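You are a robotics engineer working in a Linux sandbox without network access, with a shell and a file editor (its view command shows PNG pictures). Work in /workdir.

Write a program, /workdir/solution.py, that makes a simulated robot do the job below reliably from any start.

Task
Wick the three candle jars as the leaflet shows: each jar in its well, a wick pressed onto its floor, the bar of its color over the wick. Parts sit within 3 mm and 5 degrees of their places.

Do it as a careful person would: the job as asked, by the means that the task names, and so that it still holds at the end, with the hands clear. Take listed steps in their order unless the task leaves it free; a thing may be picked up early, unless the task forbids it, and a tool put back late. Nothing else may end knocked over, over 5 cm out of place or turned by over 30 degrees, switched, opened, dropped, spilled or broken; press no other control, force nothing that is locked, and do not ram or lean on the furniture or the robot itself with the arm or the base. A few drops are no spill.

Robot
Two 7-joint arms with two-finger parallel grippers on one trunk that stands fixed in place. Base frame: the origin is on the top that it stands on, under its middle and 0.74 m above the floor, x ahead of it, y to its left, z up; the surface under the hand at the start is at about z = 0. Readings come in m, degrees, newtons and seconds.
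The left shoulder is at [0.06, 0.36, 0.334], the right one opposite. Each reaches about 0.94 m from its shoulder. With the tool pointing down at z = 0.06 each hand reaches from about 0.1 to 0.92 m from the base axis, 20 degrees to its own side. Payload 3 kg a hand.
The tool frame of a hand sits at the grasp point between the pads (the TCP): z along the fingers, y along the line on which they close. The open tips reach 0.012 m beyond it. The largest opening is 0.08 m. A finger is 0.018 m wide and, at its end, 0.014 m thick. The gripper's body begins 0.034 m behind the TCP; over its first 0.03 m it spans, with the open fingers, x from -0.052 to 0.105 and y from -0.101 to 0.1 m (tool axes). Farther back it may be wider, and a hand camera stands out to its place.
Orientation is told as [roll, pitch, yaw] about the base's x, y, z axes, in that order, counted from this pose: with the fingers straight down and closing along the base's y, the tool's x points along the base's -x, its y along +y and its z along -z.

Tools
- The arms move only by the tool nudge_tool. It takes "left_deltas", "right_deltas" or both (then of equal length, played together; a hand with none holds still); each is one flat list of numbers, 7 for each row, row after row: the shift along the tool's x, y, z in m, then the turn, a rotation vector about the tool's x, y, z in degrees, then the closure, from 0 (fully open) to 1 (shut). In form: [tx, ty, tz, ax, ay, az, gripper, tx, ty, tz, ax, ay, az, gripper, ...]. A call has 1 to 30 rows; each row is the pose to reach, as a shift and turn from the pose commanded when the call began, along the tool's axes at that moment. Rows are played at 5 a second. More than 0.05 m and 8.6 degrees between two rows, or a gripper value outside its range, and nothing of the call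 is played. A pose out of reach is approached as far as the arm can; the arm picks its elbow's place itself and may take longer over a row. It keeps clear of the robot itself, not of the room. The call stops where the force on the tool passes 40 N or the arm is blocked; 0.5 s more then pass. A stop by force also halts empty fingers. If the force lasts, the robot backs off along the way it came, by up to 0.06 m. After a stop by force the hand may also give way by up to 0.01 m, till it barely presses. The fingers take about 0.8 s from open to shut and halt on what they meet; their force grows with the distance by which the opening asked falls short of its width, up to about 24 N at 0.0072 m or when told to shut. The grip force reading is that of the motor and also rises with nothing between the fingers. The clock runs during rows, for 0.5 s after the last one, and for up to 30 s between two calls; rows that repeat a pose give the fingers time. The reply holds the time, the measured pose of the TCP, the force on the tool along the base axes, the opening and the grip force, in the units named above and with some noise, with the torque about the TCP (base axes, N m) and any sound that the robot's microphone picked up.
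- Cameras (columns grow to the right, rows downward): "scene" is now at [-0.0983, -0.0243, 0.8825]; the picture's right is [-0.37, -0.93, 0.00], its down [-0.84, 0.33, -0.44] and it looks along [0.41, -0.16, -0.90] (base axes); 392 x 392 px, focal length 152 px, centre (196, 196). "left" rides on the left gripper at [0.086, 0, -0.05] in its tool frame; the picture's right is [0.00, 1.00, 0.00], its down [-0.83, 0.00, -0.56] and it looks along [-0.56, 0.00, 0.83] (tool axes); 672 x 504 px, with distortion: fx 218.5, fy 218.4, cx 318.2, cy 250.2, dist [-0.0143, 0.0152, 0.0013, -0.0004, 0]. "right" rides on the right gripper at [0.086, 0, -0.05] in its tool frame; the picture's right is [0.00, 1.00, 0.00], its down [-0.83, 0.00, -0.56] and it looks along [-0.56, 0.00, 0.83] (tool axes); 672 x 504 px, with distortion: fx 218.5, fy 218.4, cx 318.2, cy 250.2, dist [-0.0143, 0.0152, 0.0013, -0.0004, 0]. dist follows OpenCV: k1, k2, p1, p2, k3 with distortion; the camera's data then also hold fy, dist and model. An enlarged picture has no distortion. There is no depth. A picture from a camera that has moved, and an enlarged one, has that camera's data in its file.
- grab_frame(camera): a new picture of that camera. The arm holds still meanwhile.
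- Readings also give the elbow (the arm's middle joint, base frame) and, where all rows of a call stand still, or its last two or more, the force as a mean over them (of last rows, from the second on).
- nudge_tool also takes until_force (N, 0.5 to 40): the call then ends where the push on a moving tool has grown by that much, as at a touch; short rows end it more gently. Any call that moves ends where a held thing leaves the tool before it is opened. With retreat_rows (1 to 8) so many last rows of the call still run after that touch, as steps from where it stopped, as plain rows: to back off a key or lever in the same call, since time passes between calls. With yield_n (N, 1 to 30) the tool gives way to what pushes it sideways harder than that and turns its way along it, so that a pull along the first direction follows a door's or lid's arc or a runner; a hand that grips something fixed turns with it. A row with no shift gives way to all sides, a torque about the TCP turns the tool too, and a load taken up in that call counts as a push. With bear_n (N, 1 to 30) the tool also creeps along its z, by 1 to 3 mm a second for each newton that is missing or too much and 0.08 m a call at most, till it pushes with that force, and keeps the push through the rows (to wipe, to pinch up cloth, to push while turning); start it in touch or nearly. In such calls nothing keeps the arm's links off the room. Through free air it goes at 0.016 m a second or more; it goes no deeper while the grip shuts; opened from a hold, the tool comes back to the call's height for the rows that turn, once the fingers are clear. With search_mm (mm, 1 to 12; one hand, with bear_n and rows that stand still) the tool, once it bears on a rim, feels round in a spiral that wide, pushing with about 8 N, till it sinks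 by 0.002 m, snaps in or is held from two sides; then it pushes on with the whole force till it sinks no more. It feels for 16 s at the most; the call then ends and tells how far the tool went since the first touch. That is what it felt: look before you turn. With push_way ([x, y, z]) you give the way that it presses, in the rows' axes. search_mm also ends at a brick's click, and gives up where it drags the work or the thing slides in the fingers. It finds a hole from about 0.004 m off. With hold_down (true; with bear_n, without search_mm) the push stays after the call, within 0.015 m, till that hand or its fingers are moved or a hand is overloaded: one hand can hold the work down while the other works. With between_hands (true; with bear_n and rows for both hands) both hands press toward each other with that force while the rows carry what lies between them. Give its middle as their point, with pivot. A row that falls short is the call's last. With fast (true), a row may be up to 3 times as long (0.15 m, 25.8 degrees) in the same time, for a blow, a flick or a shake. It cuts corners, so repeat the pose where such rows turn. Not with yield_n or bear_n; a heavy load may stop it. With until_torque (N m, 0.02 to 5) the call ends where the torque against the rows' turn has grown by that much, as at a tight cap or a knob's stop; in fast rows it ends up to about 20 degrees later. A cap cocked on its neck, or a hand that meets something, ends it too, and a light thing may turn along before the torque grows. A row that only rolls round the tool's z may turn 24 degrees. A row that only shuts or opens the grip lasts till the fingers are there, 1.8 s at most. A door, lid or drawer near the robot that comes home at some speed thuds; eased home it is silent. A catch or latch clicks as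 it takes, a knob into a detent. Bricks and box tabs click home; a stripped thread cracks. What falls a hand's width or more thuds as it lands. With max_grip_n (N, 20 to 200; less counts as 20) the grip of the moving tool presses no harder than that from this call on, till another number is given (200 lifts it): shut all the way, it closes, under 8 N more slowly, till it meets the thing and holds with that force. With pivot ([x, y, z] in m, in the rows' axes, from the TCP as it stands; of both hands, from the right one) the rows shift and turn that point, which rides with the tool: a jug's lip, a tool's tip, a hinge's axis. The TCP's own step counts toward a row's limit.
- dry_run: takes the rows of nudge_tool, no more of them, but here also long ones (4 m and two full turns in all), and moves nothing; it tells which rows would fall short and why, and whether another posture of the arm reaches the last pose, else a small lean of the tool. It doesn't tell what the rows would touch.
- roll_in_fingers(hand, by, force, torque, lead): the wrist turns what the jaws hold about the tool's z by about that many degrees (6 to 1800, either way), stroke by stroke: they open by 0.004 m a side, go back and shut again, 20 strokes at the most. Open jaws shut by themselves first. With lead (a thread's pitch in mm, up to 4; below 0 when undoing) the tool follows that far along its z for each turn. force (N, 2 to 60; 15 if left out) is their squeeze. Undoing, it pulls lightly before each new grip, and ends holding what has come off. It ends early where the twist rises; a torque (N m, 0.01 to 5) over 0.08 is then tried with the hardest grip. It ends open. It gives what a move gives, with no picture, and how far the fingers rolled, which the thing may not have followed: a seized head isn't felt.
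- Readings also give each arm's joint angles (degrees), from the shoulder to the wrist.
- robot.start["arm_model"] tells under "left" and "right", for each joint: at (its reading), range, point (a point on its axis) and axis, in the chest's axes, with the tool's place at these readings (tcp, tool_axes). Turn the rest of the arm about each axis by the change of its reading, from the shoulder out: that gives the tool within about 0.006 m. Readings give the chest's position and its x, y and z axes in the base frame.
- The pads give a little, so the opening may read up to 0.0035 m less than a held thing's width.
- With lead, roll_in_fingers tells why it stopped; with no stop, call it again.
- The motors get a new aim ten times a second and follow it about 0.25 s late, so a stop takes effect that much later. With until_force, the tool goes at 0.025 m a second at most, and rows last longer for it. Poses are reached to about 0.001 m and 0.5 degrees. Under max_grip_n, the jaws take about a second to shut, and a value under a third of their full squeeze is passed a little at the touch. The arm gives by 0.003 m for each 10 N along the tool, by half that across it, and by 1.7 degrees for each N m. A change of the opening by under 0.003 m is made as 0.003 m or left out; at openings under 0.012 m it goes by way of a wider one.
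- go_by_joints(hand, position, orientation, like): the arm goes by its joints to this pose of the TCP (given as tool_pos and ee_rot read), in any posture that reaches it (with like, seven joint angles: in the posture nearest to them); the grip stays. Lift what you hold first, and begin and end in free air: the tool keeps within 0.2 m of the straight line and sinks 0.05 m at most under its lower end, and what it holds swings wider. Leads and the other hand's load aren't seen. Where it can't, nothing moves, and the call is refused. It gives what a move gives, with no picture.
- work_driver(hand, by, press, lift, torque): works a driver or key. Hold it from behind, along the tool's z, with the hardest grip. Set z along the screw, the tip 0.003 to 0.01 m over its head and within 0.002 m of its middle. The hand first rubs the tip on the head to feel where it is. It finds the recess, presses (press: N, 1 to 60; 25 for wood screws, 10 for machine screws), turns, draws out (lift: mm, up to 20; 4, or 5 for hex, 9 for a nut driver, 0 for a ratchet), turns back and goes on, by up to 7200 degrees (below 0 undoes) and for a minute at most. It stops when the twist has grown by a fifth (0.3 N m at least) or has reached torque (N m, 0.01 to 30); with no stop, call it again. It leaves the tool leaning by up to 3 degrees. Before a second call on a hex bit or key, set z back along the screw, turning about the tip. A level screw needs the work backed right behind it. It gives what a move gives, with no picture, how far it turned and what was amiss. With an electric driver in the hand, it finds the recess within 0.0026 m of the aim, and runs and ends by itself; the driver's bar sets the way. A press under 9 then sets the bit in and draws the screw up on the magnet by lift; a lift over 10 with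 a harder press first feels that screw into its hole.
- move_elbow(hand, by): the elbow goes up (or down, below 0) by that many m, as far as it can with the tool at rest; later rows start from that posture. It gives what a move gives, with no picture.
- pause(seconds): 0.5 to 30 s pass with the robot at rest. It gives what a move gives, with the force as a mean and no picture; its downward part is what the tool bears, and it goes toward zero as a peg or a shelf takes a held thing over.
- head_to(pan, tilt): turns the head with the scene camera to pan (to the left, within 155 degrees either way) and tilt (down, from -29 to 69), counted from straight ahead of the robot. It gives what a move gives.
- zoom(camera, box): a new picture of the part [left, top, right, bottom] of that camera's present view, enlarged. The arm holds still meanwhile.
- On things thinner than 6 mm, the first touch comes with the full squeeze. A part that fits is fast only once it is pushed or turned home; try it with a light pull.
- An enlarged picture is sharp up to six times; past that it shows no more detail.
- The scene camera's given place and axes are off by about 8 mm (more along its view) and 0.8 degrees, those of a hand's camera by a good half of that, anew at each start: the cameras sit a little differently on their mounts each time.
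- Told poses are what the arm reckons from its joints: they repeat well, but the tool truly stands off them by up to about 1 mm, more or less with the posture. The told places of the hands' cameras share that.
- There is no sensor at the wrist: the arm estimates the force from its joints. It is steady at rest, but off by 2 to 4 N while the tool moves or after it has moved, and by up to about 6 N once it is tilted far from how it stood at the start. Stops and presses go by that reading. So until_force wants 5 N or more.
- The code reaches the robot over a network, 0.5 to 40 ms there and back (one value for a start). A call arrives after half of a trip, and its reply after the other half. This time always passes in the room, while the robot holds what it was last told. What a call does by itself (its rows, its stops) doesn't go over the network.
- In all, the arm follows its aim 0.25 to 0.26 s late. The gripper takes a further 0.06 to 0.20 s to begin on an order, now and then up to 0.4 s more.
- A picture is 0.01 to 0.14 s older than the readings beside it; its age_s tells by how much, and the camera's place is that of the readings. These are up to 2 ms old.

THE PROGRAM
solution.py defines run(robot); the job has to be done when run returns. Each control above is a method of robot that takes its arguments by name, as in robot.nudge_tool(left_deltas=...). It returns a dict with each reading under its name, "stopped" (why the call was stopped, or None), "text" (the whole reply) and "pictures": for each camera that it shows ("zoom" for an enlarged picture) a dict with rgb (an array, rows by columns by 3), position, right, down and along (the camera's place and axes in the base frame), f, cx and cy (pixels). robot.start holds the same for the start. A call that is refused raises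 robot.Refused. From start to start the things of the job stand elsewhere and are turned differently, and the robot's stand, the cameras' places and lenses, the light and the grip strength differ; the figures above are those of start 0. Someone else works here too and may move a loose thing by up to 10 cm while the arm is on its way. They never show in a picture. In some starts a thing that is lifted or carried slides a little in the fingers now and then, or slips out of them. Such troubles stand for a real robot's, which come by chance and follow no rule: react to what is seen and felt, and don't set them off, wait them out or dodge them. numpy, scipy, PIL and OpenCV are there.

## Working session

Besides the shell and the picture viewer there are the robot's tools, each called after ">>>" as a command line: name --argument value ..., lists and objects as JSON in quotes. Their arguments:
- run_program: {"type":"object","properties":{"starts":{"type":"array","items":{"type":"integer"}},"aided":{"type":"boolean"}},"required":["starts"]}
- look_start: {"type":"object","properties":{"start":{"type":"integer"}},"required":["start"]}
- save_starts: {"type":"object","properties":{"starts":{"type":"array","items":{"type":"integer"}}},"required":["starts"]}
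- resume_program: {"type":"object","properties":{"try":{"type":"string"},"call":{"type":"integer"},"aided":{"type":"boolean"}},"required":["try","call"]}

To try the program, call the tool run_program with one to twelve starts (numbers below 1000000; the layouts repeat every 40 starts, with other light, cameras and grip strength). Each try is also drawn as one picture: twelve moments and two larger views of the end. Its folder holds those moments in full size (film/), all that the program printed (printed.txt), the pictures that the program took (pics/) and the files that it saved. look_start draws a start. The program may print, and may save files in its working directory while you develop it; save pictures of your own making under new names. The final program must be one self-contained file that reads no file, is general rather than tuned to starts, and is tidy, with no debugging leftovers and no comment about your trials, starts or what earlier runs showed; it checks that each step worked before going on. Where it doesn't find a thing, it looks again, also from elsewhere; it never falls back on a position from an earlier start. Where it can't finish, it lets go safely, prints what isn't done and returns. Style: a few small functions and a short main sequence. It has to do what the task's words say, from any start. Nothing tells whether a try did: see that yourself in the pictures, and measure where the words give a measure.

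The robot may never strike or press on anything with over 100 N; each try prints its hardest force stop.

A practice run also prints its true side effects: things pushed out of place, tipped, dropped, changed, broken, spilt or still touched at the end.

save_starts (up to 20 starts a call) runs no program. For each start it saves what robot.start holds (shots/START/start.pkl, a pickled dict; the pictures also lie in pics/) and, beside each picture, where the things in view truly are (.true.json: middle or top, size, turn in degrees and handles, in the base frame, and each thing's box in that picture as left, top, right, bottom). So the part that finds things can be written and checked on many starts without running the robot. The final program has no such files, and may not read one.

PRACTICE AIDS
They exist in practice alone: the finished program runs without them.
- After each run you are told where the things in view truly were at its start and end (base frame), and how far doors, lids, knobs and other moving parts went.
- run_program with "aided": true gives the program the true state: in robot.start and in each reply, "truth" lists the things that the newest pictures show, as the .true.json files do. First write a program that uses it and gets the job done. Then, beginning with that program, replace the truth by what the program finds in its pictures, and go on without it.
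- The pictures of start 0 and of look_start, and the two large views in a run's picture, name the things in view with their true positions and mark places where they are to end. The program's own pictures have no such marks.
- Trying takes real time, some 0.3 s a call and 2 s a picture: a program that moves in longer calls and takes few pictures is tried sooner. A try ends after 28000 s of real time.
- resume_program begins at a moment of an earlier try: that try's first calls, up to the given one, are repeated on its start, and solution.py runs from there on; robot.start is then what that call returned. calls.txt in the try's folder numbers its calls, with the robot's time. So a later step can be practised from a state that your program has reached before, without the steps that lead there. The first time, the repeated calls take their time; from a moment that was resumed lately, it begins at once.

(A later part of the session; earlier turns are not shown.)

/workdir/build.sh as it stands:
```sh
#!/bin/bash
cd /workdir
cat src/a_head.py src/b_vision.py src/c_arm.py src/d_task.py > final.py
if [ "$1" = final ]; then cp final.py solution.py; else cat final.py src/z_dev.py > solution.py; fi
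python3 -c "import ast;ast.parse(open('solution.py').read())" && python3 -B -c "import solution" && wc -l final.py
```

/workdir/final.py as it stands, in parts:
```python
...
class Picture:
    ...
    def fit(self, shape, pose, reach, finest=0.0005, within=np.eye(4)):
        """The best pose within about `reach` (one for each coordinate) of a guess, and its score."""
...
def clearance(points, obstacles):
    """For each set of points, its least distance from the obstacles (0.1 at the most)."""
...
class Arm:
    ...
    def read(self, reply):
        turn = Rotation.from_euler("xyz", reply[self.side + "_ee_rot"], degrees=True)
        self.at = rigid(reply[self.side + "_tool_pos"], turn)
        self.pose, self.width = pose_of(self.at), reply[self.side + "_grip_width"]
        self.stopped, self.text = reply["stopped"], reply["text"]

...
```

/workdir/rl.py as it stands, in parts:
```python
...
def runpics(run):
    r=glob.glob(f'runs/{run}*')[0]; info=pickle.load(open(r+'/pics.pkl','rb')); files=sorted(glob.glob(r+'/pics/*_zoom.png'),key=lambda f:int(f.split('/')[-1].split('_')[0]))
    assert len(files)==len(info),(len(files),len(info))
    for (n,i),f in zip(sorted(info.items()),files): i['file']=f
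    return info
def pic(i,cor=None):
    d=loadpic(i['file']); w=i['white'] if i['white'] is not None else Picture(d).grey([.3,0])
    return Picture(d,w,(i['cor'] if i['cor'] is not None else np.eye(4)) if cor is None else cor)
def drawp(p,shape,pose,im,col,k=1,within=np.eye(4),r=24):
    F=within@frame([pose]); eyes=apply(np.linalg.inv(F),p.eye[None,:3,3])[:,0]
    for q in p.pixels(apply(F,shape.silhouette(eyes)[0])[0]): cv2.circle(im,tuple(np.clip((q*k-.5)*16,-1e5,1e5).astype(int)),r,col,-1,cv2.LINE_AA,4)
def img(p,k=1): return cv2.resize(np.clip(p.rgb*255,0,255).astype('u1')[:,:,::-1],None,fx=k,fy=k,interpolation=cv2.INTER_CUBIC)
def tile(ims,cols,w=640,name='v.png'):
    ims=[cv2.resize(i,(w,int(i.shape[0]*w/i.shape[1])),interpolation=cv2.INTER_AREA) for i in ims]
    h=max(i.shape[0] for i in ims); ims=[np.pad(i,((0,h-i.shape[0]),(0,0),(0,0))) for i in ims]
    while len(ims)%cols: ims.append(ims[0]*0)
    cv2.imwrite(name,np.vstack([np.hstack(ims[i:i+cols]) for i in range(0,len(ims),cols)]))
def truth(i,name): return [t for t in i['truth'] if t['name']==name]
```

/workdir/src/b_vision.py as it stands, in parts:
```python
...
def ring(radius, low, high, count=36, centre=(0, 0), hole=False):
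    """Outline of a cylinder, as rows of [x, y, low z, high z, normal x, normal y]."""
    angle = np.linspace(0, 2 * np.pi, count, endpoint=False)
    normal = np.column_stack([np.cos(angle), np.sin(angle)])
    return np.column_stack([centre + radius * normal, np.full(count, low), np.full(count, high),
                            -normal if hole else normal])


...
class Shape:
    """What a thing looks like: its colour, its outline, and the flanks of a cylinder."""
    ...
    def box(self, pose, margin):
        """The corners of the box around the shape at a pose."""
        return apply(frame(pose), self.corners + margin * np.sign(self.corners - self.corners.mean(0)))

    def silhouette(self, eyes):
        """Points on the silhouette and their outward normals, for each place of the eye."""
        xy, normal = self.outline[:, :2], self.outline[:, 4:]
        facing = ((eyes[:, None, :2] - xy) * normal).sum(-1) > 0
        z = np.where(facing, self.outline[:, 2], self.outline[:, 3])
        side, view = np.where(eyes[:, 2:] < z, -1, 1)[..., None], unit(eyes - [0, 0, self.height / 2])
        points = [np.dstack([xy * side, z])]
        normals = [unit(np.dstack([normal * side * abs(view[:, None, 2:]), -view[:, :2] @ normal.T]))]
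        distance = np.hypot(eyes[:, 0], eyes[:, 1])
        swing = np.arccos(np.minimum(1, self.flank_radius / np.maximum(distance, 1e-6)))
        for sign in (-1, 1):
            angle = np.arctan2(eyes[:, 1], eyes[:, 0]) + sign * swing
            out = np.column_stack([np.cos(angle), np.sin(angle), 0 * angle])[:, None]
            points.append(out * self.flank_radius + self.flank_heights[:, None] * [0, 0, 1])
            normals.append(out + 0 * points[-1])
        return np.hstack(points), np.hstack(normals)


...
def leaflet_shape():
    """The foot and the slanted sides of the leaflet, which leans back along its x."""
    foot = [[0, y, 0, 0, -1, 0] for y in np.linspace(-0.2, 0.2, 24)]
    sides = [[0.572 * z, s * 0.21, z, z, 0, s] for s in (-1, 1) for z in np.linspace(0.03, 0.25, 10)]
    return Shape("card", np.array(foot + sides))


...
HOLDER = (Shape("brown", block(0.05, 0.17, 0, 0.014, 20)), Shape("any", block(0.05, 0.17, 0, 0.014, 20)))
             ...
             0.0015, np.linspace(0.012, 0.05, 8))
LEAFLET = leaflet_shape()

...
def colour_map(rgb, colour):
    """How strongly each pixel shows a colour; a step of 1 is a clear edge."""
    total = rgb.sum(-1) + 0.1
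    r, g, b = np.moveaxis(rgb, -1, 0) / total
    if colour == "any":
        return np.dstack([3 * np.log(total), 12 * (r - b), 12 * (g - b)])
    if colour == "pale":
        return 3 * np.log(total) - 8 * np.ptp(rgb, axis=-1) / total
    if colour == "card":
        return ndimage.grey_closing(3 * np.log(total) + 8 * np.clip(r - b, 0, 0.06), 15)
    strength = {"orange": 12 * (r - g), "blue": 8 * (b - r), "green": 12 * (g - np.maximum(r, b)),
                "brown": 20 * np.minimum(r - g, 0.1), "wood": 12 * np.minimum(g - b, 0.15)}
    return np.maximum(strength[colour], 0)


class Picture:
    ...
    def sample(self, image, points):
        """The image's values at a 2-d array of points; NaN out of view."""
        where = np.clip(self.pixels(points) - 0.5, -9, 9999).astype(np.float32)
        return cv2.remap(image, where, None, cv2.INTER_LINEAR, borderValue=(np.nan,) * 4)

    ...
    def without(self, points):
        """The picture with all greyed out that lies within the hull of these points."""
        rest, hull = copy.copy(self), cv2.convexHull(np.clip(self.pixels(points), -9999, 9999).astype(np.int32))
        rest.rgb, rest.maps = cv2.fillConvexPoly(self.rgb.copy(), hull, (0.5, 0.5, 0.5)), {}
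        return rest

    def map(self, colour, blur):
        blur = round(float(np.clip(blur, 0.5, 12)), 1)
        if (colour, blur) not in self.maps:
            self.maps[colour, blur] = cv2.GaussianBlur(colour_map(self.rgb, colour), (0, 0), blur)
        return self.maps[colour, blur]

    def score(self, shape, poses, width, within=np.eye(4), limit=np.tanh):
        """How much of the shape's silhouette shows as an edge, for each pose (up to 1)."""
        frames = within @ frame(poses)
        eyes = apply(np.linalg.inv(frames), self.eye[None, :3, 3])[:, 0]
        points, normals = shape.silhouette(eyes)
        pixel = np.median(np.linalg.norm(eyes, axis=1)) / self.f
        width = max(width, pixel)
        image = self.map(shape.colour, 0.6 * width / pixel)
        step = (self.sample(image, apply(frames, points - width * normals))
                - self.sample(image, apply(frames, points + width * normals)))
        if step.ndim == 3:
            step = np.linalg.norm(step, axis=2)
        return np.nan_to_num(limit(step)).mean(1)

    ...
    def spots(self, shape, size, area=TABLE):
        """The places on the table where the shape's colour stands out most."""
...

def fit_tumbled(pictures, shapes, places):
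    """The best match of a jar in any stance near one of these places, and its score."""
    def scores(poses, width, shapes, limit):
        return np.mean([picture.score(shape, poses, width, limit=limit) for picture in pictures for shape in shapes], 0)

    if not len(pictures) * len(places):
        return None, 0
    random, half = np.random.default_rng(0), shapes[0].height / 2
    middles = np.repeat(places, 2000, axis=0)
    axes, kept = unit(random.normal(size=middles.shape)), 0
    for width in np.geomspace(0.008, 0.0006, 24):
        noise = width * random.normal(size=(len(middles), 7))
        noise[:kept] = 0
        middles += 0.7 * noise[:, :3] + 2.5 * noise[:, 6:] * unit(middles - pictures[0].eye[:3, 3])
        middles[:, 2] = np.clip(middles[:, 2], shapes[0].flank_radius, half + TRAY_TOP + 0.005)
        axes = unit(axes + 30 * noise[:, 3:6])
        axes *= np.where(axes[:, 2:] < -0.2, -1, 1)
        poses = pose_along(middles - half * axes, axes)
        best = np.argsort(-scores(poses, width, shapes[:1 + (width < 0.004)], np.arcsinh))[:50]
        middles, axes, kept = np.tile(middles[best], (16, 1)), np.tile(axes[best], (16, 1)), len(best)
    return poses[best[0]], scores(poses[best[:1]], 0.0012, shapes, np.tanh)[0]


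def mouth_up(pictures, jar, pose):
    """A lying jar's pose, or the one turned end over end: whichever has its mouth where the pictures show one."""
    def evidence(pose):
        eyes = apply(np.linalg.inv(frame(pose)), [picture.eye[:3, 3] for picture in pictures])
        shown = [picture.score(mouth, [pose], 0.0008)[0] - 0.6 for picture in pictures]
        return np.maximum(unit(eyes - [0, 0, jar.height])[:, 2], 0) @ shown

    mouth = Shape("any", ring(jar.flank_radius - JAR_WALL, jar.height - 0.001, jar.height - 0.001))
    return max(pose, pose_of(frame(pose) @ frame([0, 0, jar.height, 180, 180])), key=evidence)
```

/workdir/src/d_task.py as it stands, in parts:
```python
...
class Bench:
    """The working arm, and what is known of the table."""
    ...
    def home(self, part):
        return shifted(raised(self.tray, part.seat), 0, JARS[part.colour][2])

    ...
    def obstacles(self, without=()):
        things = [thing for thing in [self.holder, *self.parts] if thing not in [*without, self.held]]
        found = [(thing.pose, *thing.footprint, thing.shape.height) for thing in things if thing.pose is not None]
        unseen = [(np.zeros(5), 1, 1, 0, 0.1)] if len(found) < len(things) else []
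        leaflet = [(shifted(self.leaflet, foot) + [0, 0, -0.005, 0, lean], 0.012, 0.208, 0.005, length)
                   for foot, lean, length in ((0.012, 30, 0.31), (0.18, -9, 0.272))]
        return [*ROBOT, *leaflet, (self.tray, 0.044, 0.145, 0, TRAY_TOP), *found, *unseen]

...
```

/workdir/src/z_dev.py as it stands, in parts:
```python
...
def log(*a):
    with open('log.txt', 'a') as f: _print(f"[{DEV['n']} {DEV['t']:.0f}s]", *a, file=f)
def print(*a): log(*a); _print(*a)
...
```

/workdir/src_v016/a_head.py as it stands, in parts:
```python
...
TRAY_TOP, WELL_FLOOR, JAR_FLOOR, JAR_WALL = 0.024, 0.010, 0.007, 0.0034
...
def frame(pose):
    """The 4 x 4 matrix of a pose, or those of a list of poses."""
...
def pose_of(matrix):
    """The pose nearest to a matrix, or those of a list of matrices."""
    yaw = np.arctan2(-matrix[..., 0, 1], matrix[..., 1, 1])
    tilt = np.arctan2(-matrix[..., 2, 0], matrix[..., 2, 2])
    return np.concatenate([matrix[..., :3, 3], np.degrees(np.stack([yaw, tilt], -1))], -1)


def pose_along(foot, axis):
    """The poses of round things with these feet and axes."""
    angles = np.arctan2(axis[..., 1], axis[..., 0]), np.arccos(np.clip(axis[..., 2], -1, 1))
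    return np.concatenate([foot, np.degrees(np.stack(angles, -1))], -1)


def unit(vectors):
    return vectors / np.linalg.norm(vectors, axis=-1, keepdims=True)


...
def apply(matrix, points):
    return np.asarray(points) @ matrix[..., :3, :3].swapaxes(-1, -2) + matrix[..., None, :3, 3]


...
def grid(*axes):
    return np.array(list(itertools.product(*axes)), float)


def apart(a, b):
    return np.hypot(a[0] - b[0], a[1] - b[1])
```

View /workdir/v.png

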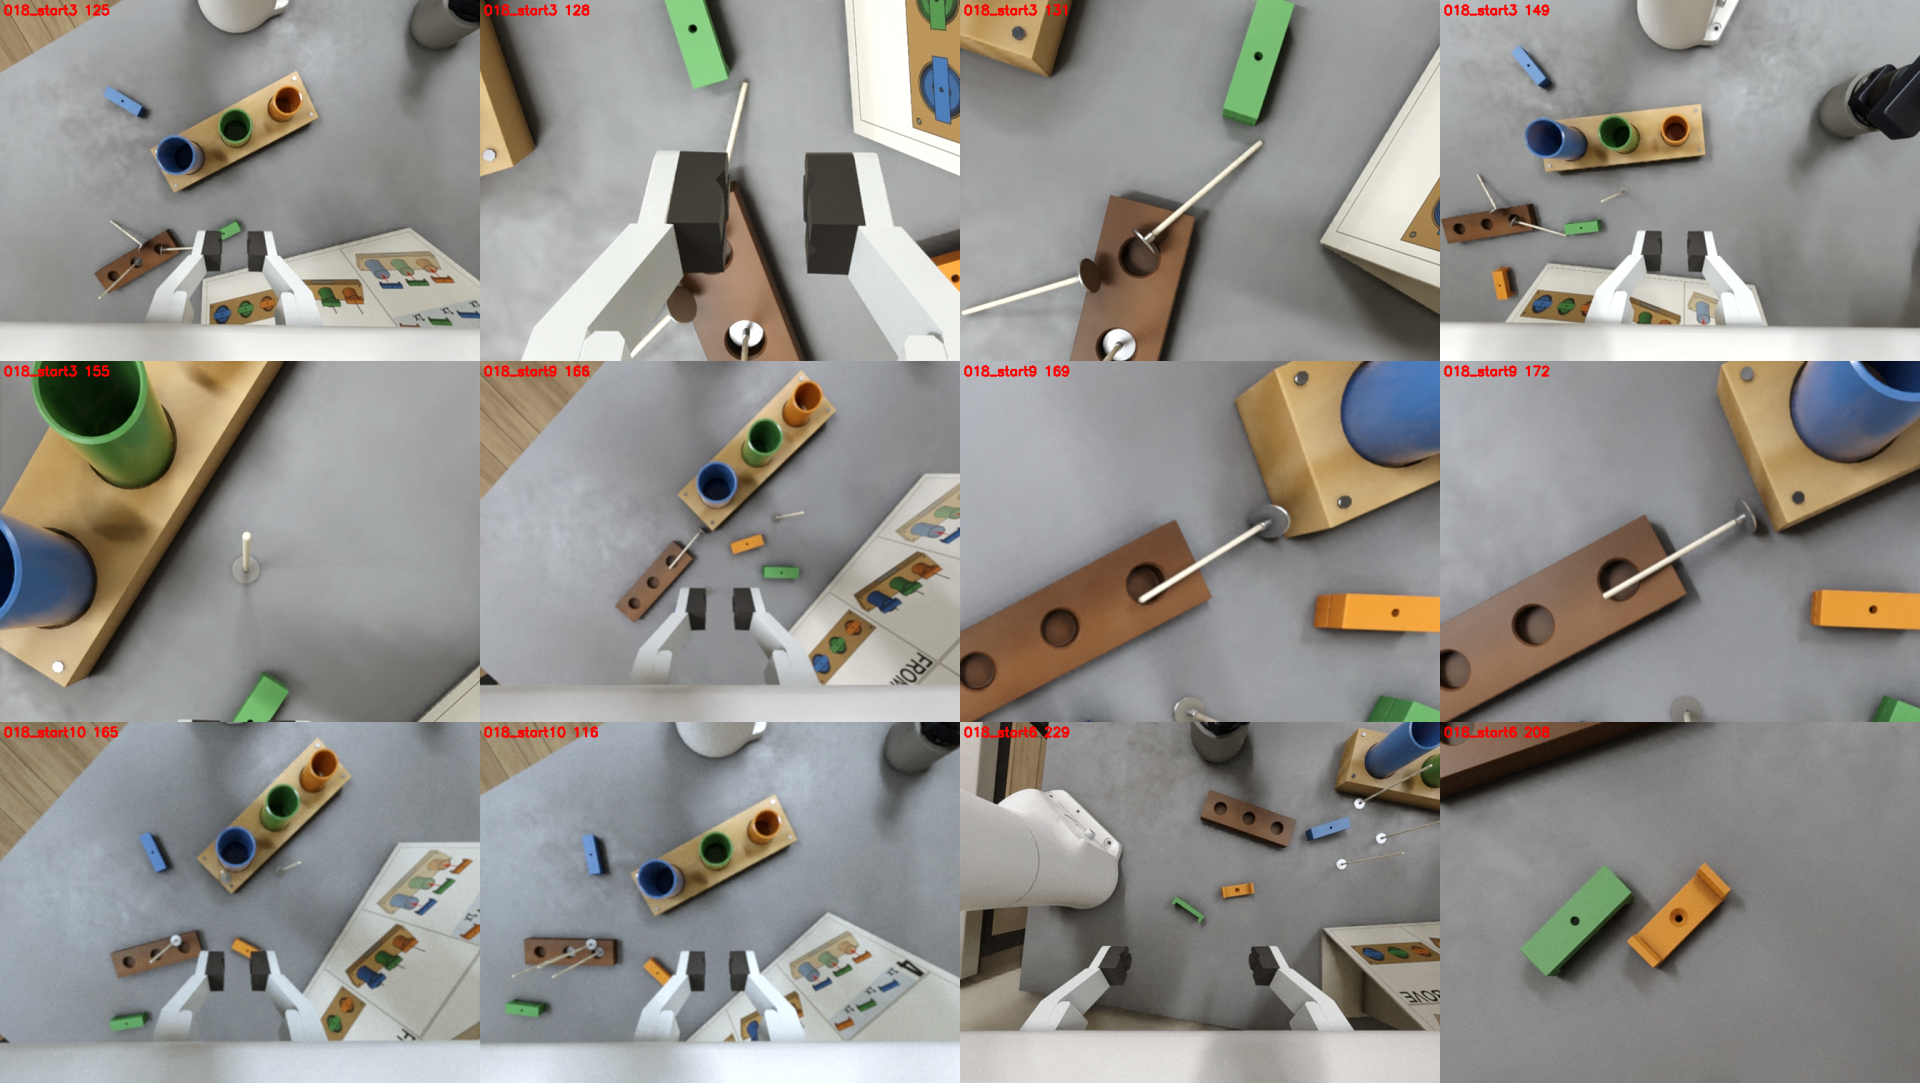

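```bash
cd /workdir && python3 - <<'E'
def sub(f,a,b):
    s=open(f).read(); assert s.count(a)==1,(f,a,s.count(a)); open(f,'w').write(s.replace(a,b))
V='src/b_vision.py'; H='src/a_head.py'
sub(V,'''    def silhouette(self, eyes):''','''    def resting(self, tilts):
        """The height of the shape's foot while it touches the table at these tilts."""
        tilts, x, z = np.radians(tilts)[..., None], np.tile(self.outline[:, 0], 2), self.outline[:, 2:4].T.ravel()
        return (x * np.sin(tilts) - z * np.cos(tilts)).max(-1)

    def silhouette(self, eyes):''')
sub(V,'''LEAFLET = leaflet_shape()''','''STEM = Shape("thread", ring(0.0015, 0.001, 0.091, 8), 0.0015, np.linspace(0.005, 0.087, 24))
TAB = Shape("any", ring(0.01, 0, 0.001, 24), 0.0015, np.linspace(0.012, 0.09, 12))
LEAFLET = leaflet_shape()''')
sub(V,'''    if colour == "card":''','''    if colour == "thread":
        return np.maximum(*[ndimage.white_tophat(image, 21) for image in (colour_map(rgb, "pale"), 16 * (r - b))])
    if colour == "card":''')
sub(V,'''        step = (self.sample(image, apply(frames, points - width * normals))''','''        step = (self.sample(image, apply(frames, points - min(width, shape.flank_radius or 1) * normals))''')
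s=open(V).read(); a=s.index('def fit_tumbled'); b=s.index('def mouth_up')
s=s[:a]+'''def fit_tumbled(pictures, shapes, places):
    """The best match of a thing in any stance, with its middle near one of these places, and its score."""
    def scores(poses, width, shapes, limit):
        return np.mean([picture.score(shape, poses, width, limit=limit) for picture in pictures for shape in shapes], 0)

    if not len(pictures) * len(places):
        return None, 0
    random, half, kept = np.random.default_rng(0), shapes[0].height / 2, 0
    middles = np.hstack([random.choice(places, 8000), random.uniform(-180, 180, (8000, 2))])
    for width in np.geomspace(0.007, 0.0006, 24):
        noise, axes = width * random.normal(size=(len(middles), 7)), frame(middles)[:, :3, 2]
        noise[:, 3] *= 3 ** random.uniform(0, 2, len(middles))
        noise[:, 4] += random.choice([0] * 9 + [90, 180, 270], len(middles)) / 1500
        noise[:kept] = 0
        middles += noise[:, :5] * [0.6, 0.6, 0.6, 700, 1500]
        middles[:, :3] += 2 * noise[:, 5:6] * unit(middles[:, :3] - pictures[0].eye[:3, 3]) + noise[:, 6:] * axes
        down = np.pad(half * frame(middles)[:, :3, 2], ((0, 0), (0, 2)))
        poses, lowest = pose_of(frame(middles - down)), shapes[-1].resting(middles[:, 4])
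        poses[:, 2] = np.clip(poses[:, 2], lowest, lowest + TRAY_TOP + 0.005)
        best = np.argsort(-scores(poses, width, shapes[:1 + (width < 0.004)], np.arcsinh))[:50]
        middles, kept = np.tile((poses + down)[best], (20, 1)), len(best)
    return poses[best[0]], scores(poses[best[:1]], 0.0012, shapes, np.tanh)[0]


def threads(pictures, around):
    """The places near a spot where the pictures agree best on something as thin as a wick."""
    cells = grid(*[np.arange(-0.13, 0.13, 0.002)] * 2, np.arange(0.004, 0.11, 0.003)) + [*around[:2], 0]
    shown = [picture.sample(picture.map("thread", 2), cells.reshape(130, -1, 3)) for picture in pictures]
    return cells[np.argsort(-np.tanh(2 * np.nan_to_num(shown)).sum(0).ravel())[:5000]]


'''+s[b:]
open(V,'w').write(s)
s=open(H).read(); a=s.index('def pose_along'); b=s.index('def unit'); open(H,'w').write(s[:a]+s[b:])
E
./build.sh; cat > t33.py <<'E'
from rl import *
import sys,ast,time
ims=[]
for r in sorted(glob.glob('runs/018*')):
    I=runpics(r[5:]); txt=open(r+'/log.txt').read(); leaf=np.array(re.findall(r'leaflet \[([^\]]*)\] res',txt)[-1].split(),float)
    for m in re.finditer(r'\[(\d+) \d+s\] WIDE (\w+ \w+) \[([^\]]*)\] (\{.*\})\n.*CLOSE.*(\[.*\])',txt):
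        T=ast.literal_eval(m[4]); ks=eval(m[5]); b=Bench(None); t=[x for x in b.parts if x.name==m[2]][0]; b.leaflet=leaf; b.tray=I[int(m[1])]['tray']
        if t.kind not in sys.argv[1]: continue
        P=[pic(I[k]) for k in ks]; t0=time.time()
        if t.kind=='wick':
            for j in b.jars: j.pose=b.home(j)
            obs=b.obstacles([b.holder,*b.wicks,*b.bars])
            others=[c for k in ks+[int(m[1])] for c in truth(I[k],'wick') if apart(c['centre'],T['centre'])>.005 and not c['tilt']]
            obs+=[([*c['centre'][:2],0,0,0],0,0,.005,.1) for c in others]
            pl=threads(P,np.array(T['centre'])+[.03,-.04,0]); pl=pl[clearance(pl[:,None],obs)>0.002][:300]; shapes=(STEM,TAB)
        else:
            w=pic(I[int(m[1])]).without(apply(frame(leaf),LEAFLET.outline[:,:3]))
            for j in b.jars: w=w.without(j.shape.box(b.home(j),.002))
            for c in truth(I[int(m[1])],'wick holder'): w=w.without(HOLDER[0].box([*c['centre'][:2],0,c['yaw']+90,0],.002))
            shapes=(t.shape,Shape('any',np.vstack([t.shape.outline,t.shapes[1].outline[-12:]])))
            q,s=fit_tumbled([w],shapes,w.spots(t.shape,.02)[:4]); mid=apply(frame(q),[[0,0,t.shape.height/2]])[0]
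            print('   wide',q,'%.2f'%s,np.round((mid-T['centre'])*1000,1)); pl=[mid]
            if not P: P=[w]
        q,s=fit_tumbled(P,shapes,pl); mid=apply(frame(q),[[0,0,t.shape.height/2]])[0]
        print(r[9:],m[2],len(ks),'true tilt',T['tilt'],'yaw',T['yaw'],'fit',q,'%.2f'%s,'e',np.round((mid-T['centre'])*1000,1),'%.1fs'%(time.time()-t0))
        p=P[len(P)//2]; im=img(p); drawp(p,shapes[1],q,im,(0,0,255)); ims.append(im)
tile(ims,4,400)
E
python3 t33.py wickbar
```

```text
1133 final.py
start10 green wick 3 true tilt 0 yaw -67.0 fit [ 0.5573 -0.5027  0.0076 63.0339  0.2229] 0.77 e [ 28.4 -39.5  -7.1] 10.4s
start10 orange wick 3 true tilt 0 yaw -40.0 fit [  0.3945  -0.2674   0.0012 -97.035    0.0512] 0.69 e [ 0.5 -0.4  0.4] 10.5s
start10 blue wick 3 true tilt 0 yaw -40.0 fit [   0.4242   -0.3505    0.0338 -103.4855  157.2405] 0.54 e [  26.1 -100.5  -53.9] 10.7s
   wide [  0.3698  -0.1761   0.0106 140.5335 -92.2568] 0.94 [ 3.5 -1.9  2.3]
start10 orange bar 3 true tilt 180 yaw 51.0 fit [  0.3736  -0.1794   0.015  -39.3433 179.8775] 0.92 e [ 1.6 -0.4 -0.5] 6.3s
start3 green wick 3 true tilt 103 yaw -162.0 fit [  0.6048  -0.3904   0.0034 -58.1991 -20.0268] 0.43 e [ 56.6 -68.2  34.9] 11.2s
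start3 orange wick 3 true tilt 0 yaw -12.0 fit [   0.4063   -0.3247    0.012  -117.0555   16.5623] 0.44 e [  13.4 -104.2    9.4] 10.5s
   wide [  0.5431  -0.4786   0.0201 -39.9654  20.9887] 0.85 [ 2.2  2.6 19.1]
start3 orange bar 3 true tilt 0 yaw -131.0 fit [  0.5427  -0.482    0.     138.5286   0.1325] 0.92 e [-0.3  1.  -0.5] 7.1s
   wide [  0.3284  -0.5441   0.006  104.6671   6.2646] 0.84 [0.2 0.7 5.5]
start3 blue bar 3 true tilt 180 yaw 15.0 fit [   0.3279   -0.5441    0.0155  -75.0844 -176.9548] 0.90 e [-0.2  0.3  0. ] 6.9s
start6 green wick 3 true tilt 0 yaw -130.0 fit [ 0.4186 -0.0318  0.0102 58.6035 90.9461] 0.41 e [109.2 -60.2 -36.6] 11.1s
start6 orange wick 3 true tilt 0 yaw -106.0 fit [   0.2522    0.211     0.0325 -142.2388   20.7669] 0.39 e [-94.4  46.2  28.9] 11.7s
start6 blue wick 3 true tilt 0 yaw -104.0 fit [ 0.2537  0.1538  0.001  35.1039  0.2402] 0.65 e [-0.2  0.9  0.2] 11.5s
   wide [  0.2563  -0.1297   0.0079 -26.16    31.7695] 0.89 [-0.1 -1.4  6.3]
start6 orange bar 3 true tilt 180 yaw 64.0 fit [  0.2585  -0.1304   0.015  -26.5088 179.8957] 0.90 e [-1.5 -0.4 -0.5] 6.9s
   wide [  0.2305  -0.2151   0.0197 -68.4912  69.7441] 0.71 [-3.   6.4 12.3]
start6 green bar 0 true tilt 90 yaw 21.0 fit [  0.2307  -0.2148   0.021  111.3602 -70.3216] 0.71 e [-2.7  6.7 13.6] 2.6s
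start9 green wick 3 true tilt 0 yaw -35.0 fit [ 0.5391 -0.4708  0.0075 40.2111 -0.1988] 0.64 e [ -20.  -100.9    6.8] 10.7s
start9 orange wick 3 true tilt 0 yaw -8.0 fit [  0.3929  -0.3366   0.0328 120.0793 163.5598] 0.42 e [-26.5 -86.5 -56.6] 11.4s
start9 blue wick 3 true tilt 83 yaw 21.0 fit [  0.4385  -0.3808   0.0099 -38.9272  82.8195] 0.83 e [-0.5 -0.   0.6] 11.6s
   wide [  0.6454  -0.2283   0.0063  69.8135 -14.281 ] 0.69 [-1.3 -0.   5.6]
start9 green bar 2 true tilt 180 yaw 160.0 fit [   0.6459   -0.2294    0.0153   69.1867 -178.251 ] 0.92 e [-0.2  0.4 -0.2] 5.2s
```

```bash
cd /workdir && cat > t34.py <<'E'
from rl import *
ims=[]
for r,ks in (('018_start3',(152,155,158)),('018_start6',(129,132,135)),('018_start3',(128,131,134))):
    I=runpics(r)
    for k in ks:
        p=pic(I[k]); m=np.tanh(2*p.map('thread',2)); ims+= [img(p),cv2.cvtColor((m*255).astype('u1'),cv2.COLOR_GRAY2BGR)]
print(p.rgb.shape,p.f)
tile(ims,6,320)
E
python3 t34.py
```

```text
(506, 672, 3) 465.8
```

View /workdir/v.png

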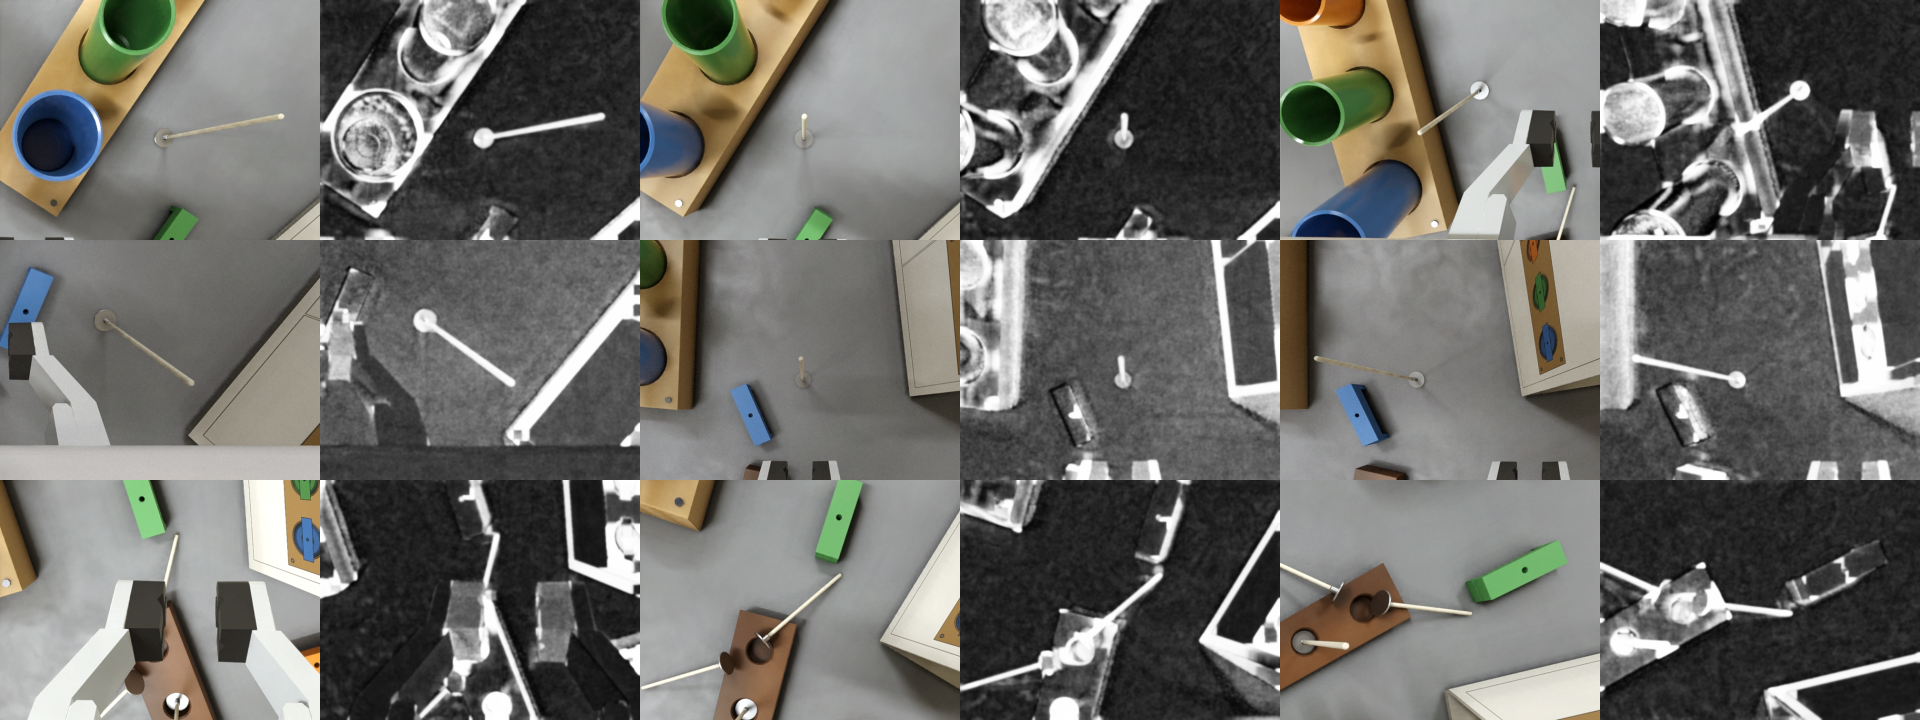

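```bash
cd /workdir && cat > t35.py <<'E'
from rl import *
import ast
for r in sorted(glob.glob('runs/018*')):
    I=runpics(r[5:]); txt=open(r+'/log.txt').read()
    for m in re.finditer(r'\[(\d+) \d+s\] WIDE (\w+ wick) \[([^\]]*)\] (\{.*\})\n.*CLOSE.*(\[.*\])',txt):
        T=ast.literal_eval(m[4]); ks=eval(m[5]); out=[]
        pose=np.r_[T['centre'][:2],T['foot_top_z'][0],0,0] if not T['tilt'] else np.array([0.4385,-0.3808,0.0099,-38.9272,82.8195])
        if T['tilt']==103: continue
        for k in ks:
            p=pic(I[k]); q,s=p.fit(STEM,pose,[.002,.002,0,0,0]); pts=apply(frame(q),[[0,0,z] for z in np.linspace(.02,.085,20)])
            c=np.nanmedian(p.sample(cv2.GaussianBlur(p.rgb,(0,0),1),pts[None])[0],0); t=c.sum()+.1; out.append('%.2f rb%.3f rg%.3f'%(t,(c[0]-c[2])/t,(c[0]-c[1])/t))
        print(r[9:],' | '.join(out))
    p=pic(I[int(m[1])]); b=I[int(m[1])]['tray']; leaf=np.array(re.findall(r'leaflet \[([^\]]*)\] res',txt)[-1].split(),float)
    for nm,pts in (('wood',apply(frame(b),grid([-.036,.036],np.linspace(-.1,.1,9),[.024]))),('paper',apply(frame(leaf),grid([.003],np.linspace(-.2,.2,20),[.006])))):
        c=np.nanmedian(p.sample(p.rgb,pts[None])[0],0); t=c.sum()+.1; print('   ',nm,'%.2f rb%.3f rg%.3f'%(t,(c[0]-c[2])/t,(c[0]-c[1])/t))
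E
python3 t35.py
```

```text
start10 1.99 rb0.029 rg-0.002 | 1.35 rb0.069 rg0.013 | 1.53 rb0.064 rg0.012
start10 1.45 rb0.067 rg0.012 | 1.79 rb0.028 rg0.003 | 1.54 rb0.059 rg0.010
start10 1.37 rb0.067 rg0.015 | 2.02 rb0.025 rg-0.001 | 1.44 rb0.060 rg0.010
    wood 1.68 rb0.131 rg0.039
    paper 2.16 rb-0.003 rg-0.010
start3 2.05 rb0.071 rg0.018 | 2.15 rb0.060 rg0.014 | 1.81 rb0.081 rg0.022
    wood 1.84 rb0.153 rg0.065
    paper 1.35 rb0.009 rg0.000
start6 1.73 rb0.062 rg0.018 | 1.58 rb0.079 rg0.027 | 1.56 rb0.090 rg0.028
start6 1.61 rb0.066 rg0.020 | 1.60 rb0.069 rg0.022 | 1.45 rb0.086 rg0.027
start6 1.65 rb0.064 rg0.020 | 1.72 rb0.064 rg0.019 | 1.54 rb0.080 rg0.023
    wood 1.57 rb0.149 rg0.053
    paper 1.94 rb0.024 rg0.007
start9 1.83 rb0.063 rg0.018 | 2.36 rb0.037 rg0.011 | 1.71 rb0.070 rg0.023
start9 2.24 rb0.045 rg0.013 | 2.02 rb0.056 rg0.017 | 1.75 rb0.070 rg0.021
start9 3.03 rb0.032 rg0.010 | 2.84 rb0.033 rg0.010 | 2.67 rb0.035 rg0.011
    wood 1.77 rb0.150 rg0.058
    paper 2.25 rb0.017 rg0.003
```

```bash
cd /workdir && python3 - <<'E'
def sub(f,a,b):
    s=open(f).read(); assert s.count(a)==1,(f,a,s.count(a)); open(f,'w').write(s.replace(a,b))
V='src/b_vision.py'
sub(V,'''    if colour == "thread":
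        return np.maximum(*[ndimage.white_tophat(image, 21) for image in (colour_map(rgb, "pale"), 16 * (r - b))])
''','''    if colour == "cream":
        shares = [50 * (r - b), 25 * (0.13 - r + b), 100 * (r - g + 0.02), 5 * (total - 1)]
        cream = np.clip(np.min([cv2.GaussianBlur(share, (0, 0), 0.8) for share in shares], 0), 0, 1.5)
        return ndimage.grey_opening(cream, 3) - ndimage.grey_opening(cream, 21)
''')
s=open(V).read().replace('"thread"','"cream"').replace('np.tanh(2 * np.nan_to_num(shown))','np.tanh(np.nan_to_num(shown))'); open(V,'w').write(s)
E
./build.sh; sed -i "s/np.tanh(2\*p.map('thread',2))/np.tanh(p.map('cream',1))/" t34.py; python3 t34.py; cp v.png v1.png; python3 t33.py wick
```

```text
1135 final.py
(506, 672, 3) 465.8
start10 green wick 3 true tilt 0 yaw -67.0 fit [ 0.5284 -0.4646  0.0141 48.042   0.2576] 0.75 e [-0.5 -1.5 -0.6] 6.5s
start10 orange wick 3 true tilt 0 yaw -40.0 fit [   0.3944   -0.2675    0.0013 -171.0976   -0.198 ] 0.66 e [ 0.5 -0.4  0.6] 7.0s
start10 blue wick 3 true tilt 0 yaw -40.0 fit [   0.3946   -0.2671    0.0017 -170.1203    0.0855] 0.68 e [ 0.5 -0.1  0.9] 6.8s
start3 green wick 3 true tilt 103 yaw -162.0 fit [   0.5505   -0.3521    0.0222  -75.2651 -101.4954] 0.63 e [-0.7 -0.2  2.2] 7.8s
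start3 orange wick 3 true tilt 0 yaw -12.0 fit [ 0.3853 -0.2313  0.0006 50.4211 -0.0591] 0.67 e [-1.7  0.7 -0.1] 7.6s
start6 green wick 3 true tilt 0 yaw -130.0 fit [  0.3325   0.0681   0.0012 -44.4347   0.262 ] 0.53 e [-0.3  1.   0.5] 7.9s
start6 orange wick 3 true tilt 0 yaw -106.0 fit [  0.3329   0.1558   0.001  174.633   -0.2468] 0.61 e [-0.9  0.8  0.2] 7.8s
start6 blue wick 3 true tilt 0 yaw -104.0 fit [ 0.254   0.1538  0.0011 -8.021  -0.0923] 0.69 e [-0.1  0.8  0.3] 7.5s
start9 green wick 3 true tilt 0 yaw -35.0 fit [   0.5583   -0.3699    0.0009 -115.8869   -0.0224] 0.66 e [-0.7  0.2  0.2] 6.8s
start9 orange wick 3 true tilt 0 yaw -8.0 fit [   0.4124   -0.2388    0.0008 -107.6024   -0.1131] 0.71 e [-0.6  0.3  0.1] 6.9s
start9 blue wick 3 true tilt 83 yaw 21.0 fit [  0.4387  -0.3806   0.0099 -39.0735  83.3272] 0.76 e [-0.4  0.1  0.2] 7.4s
```

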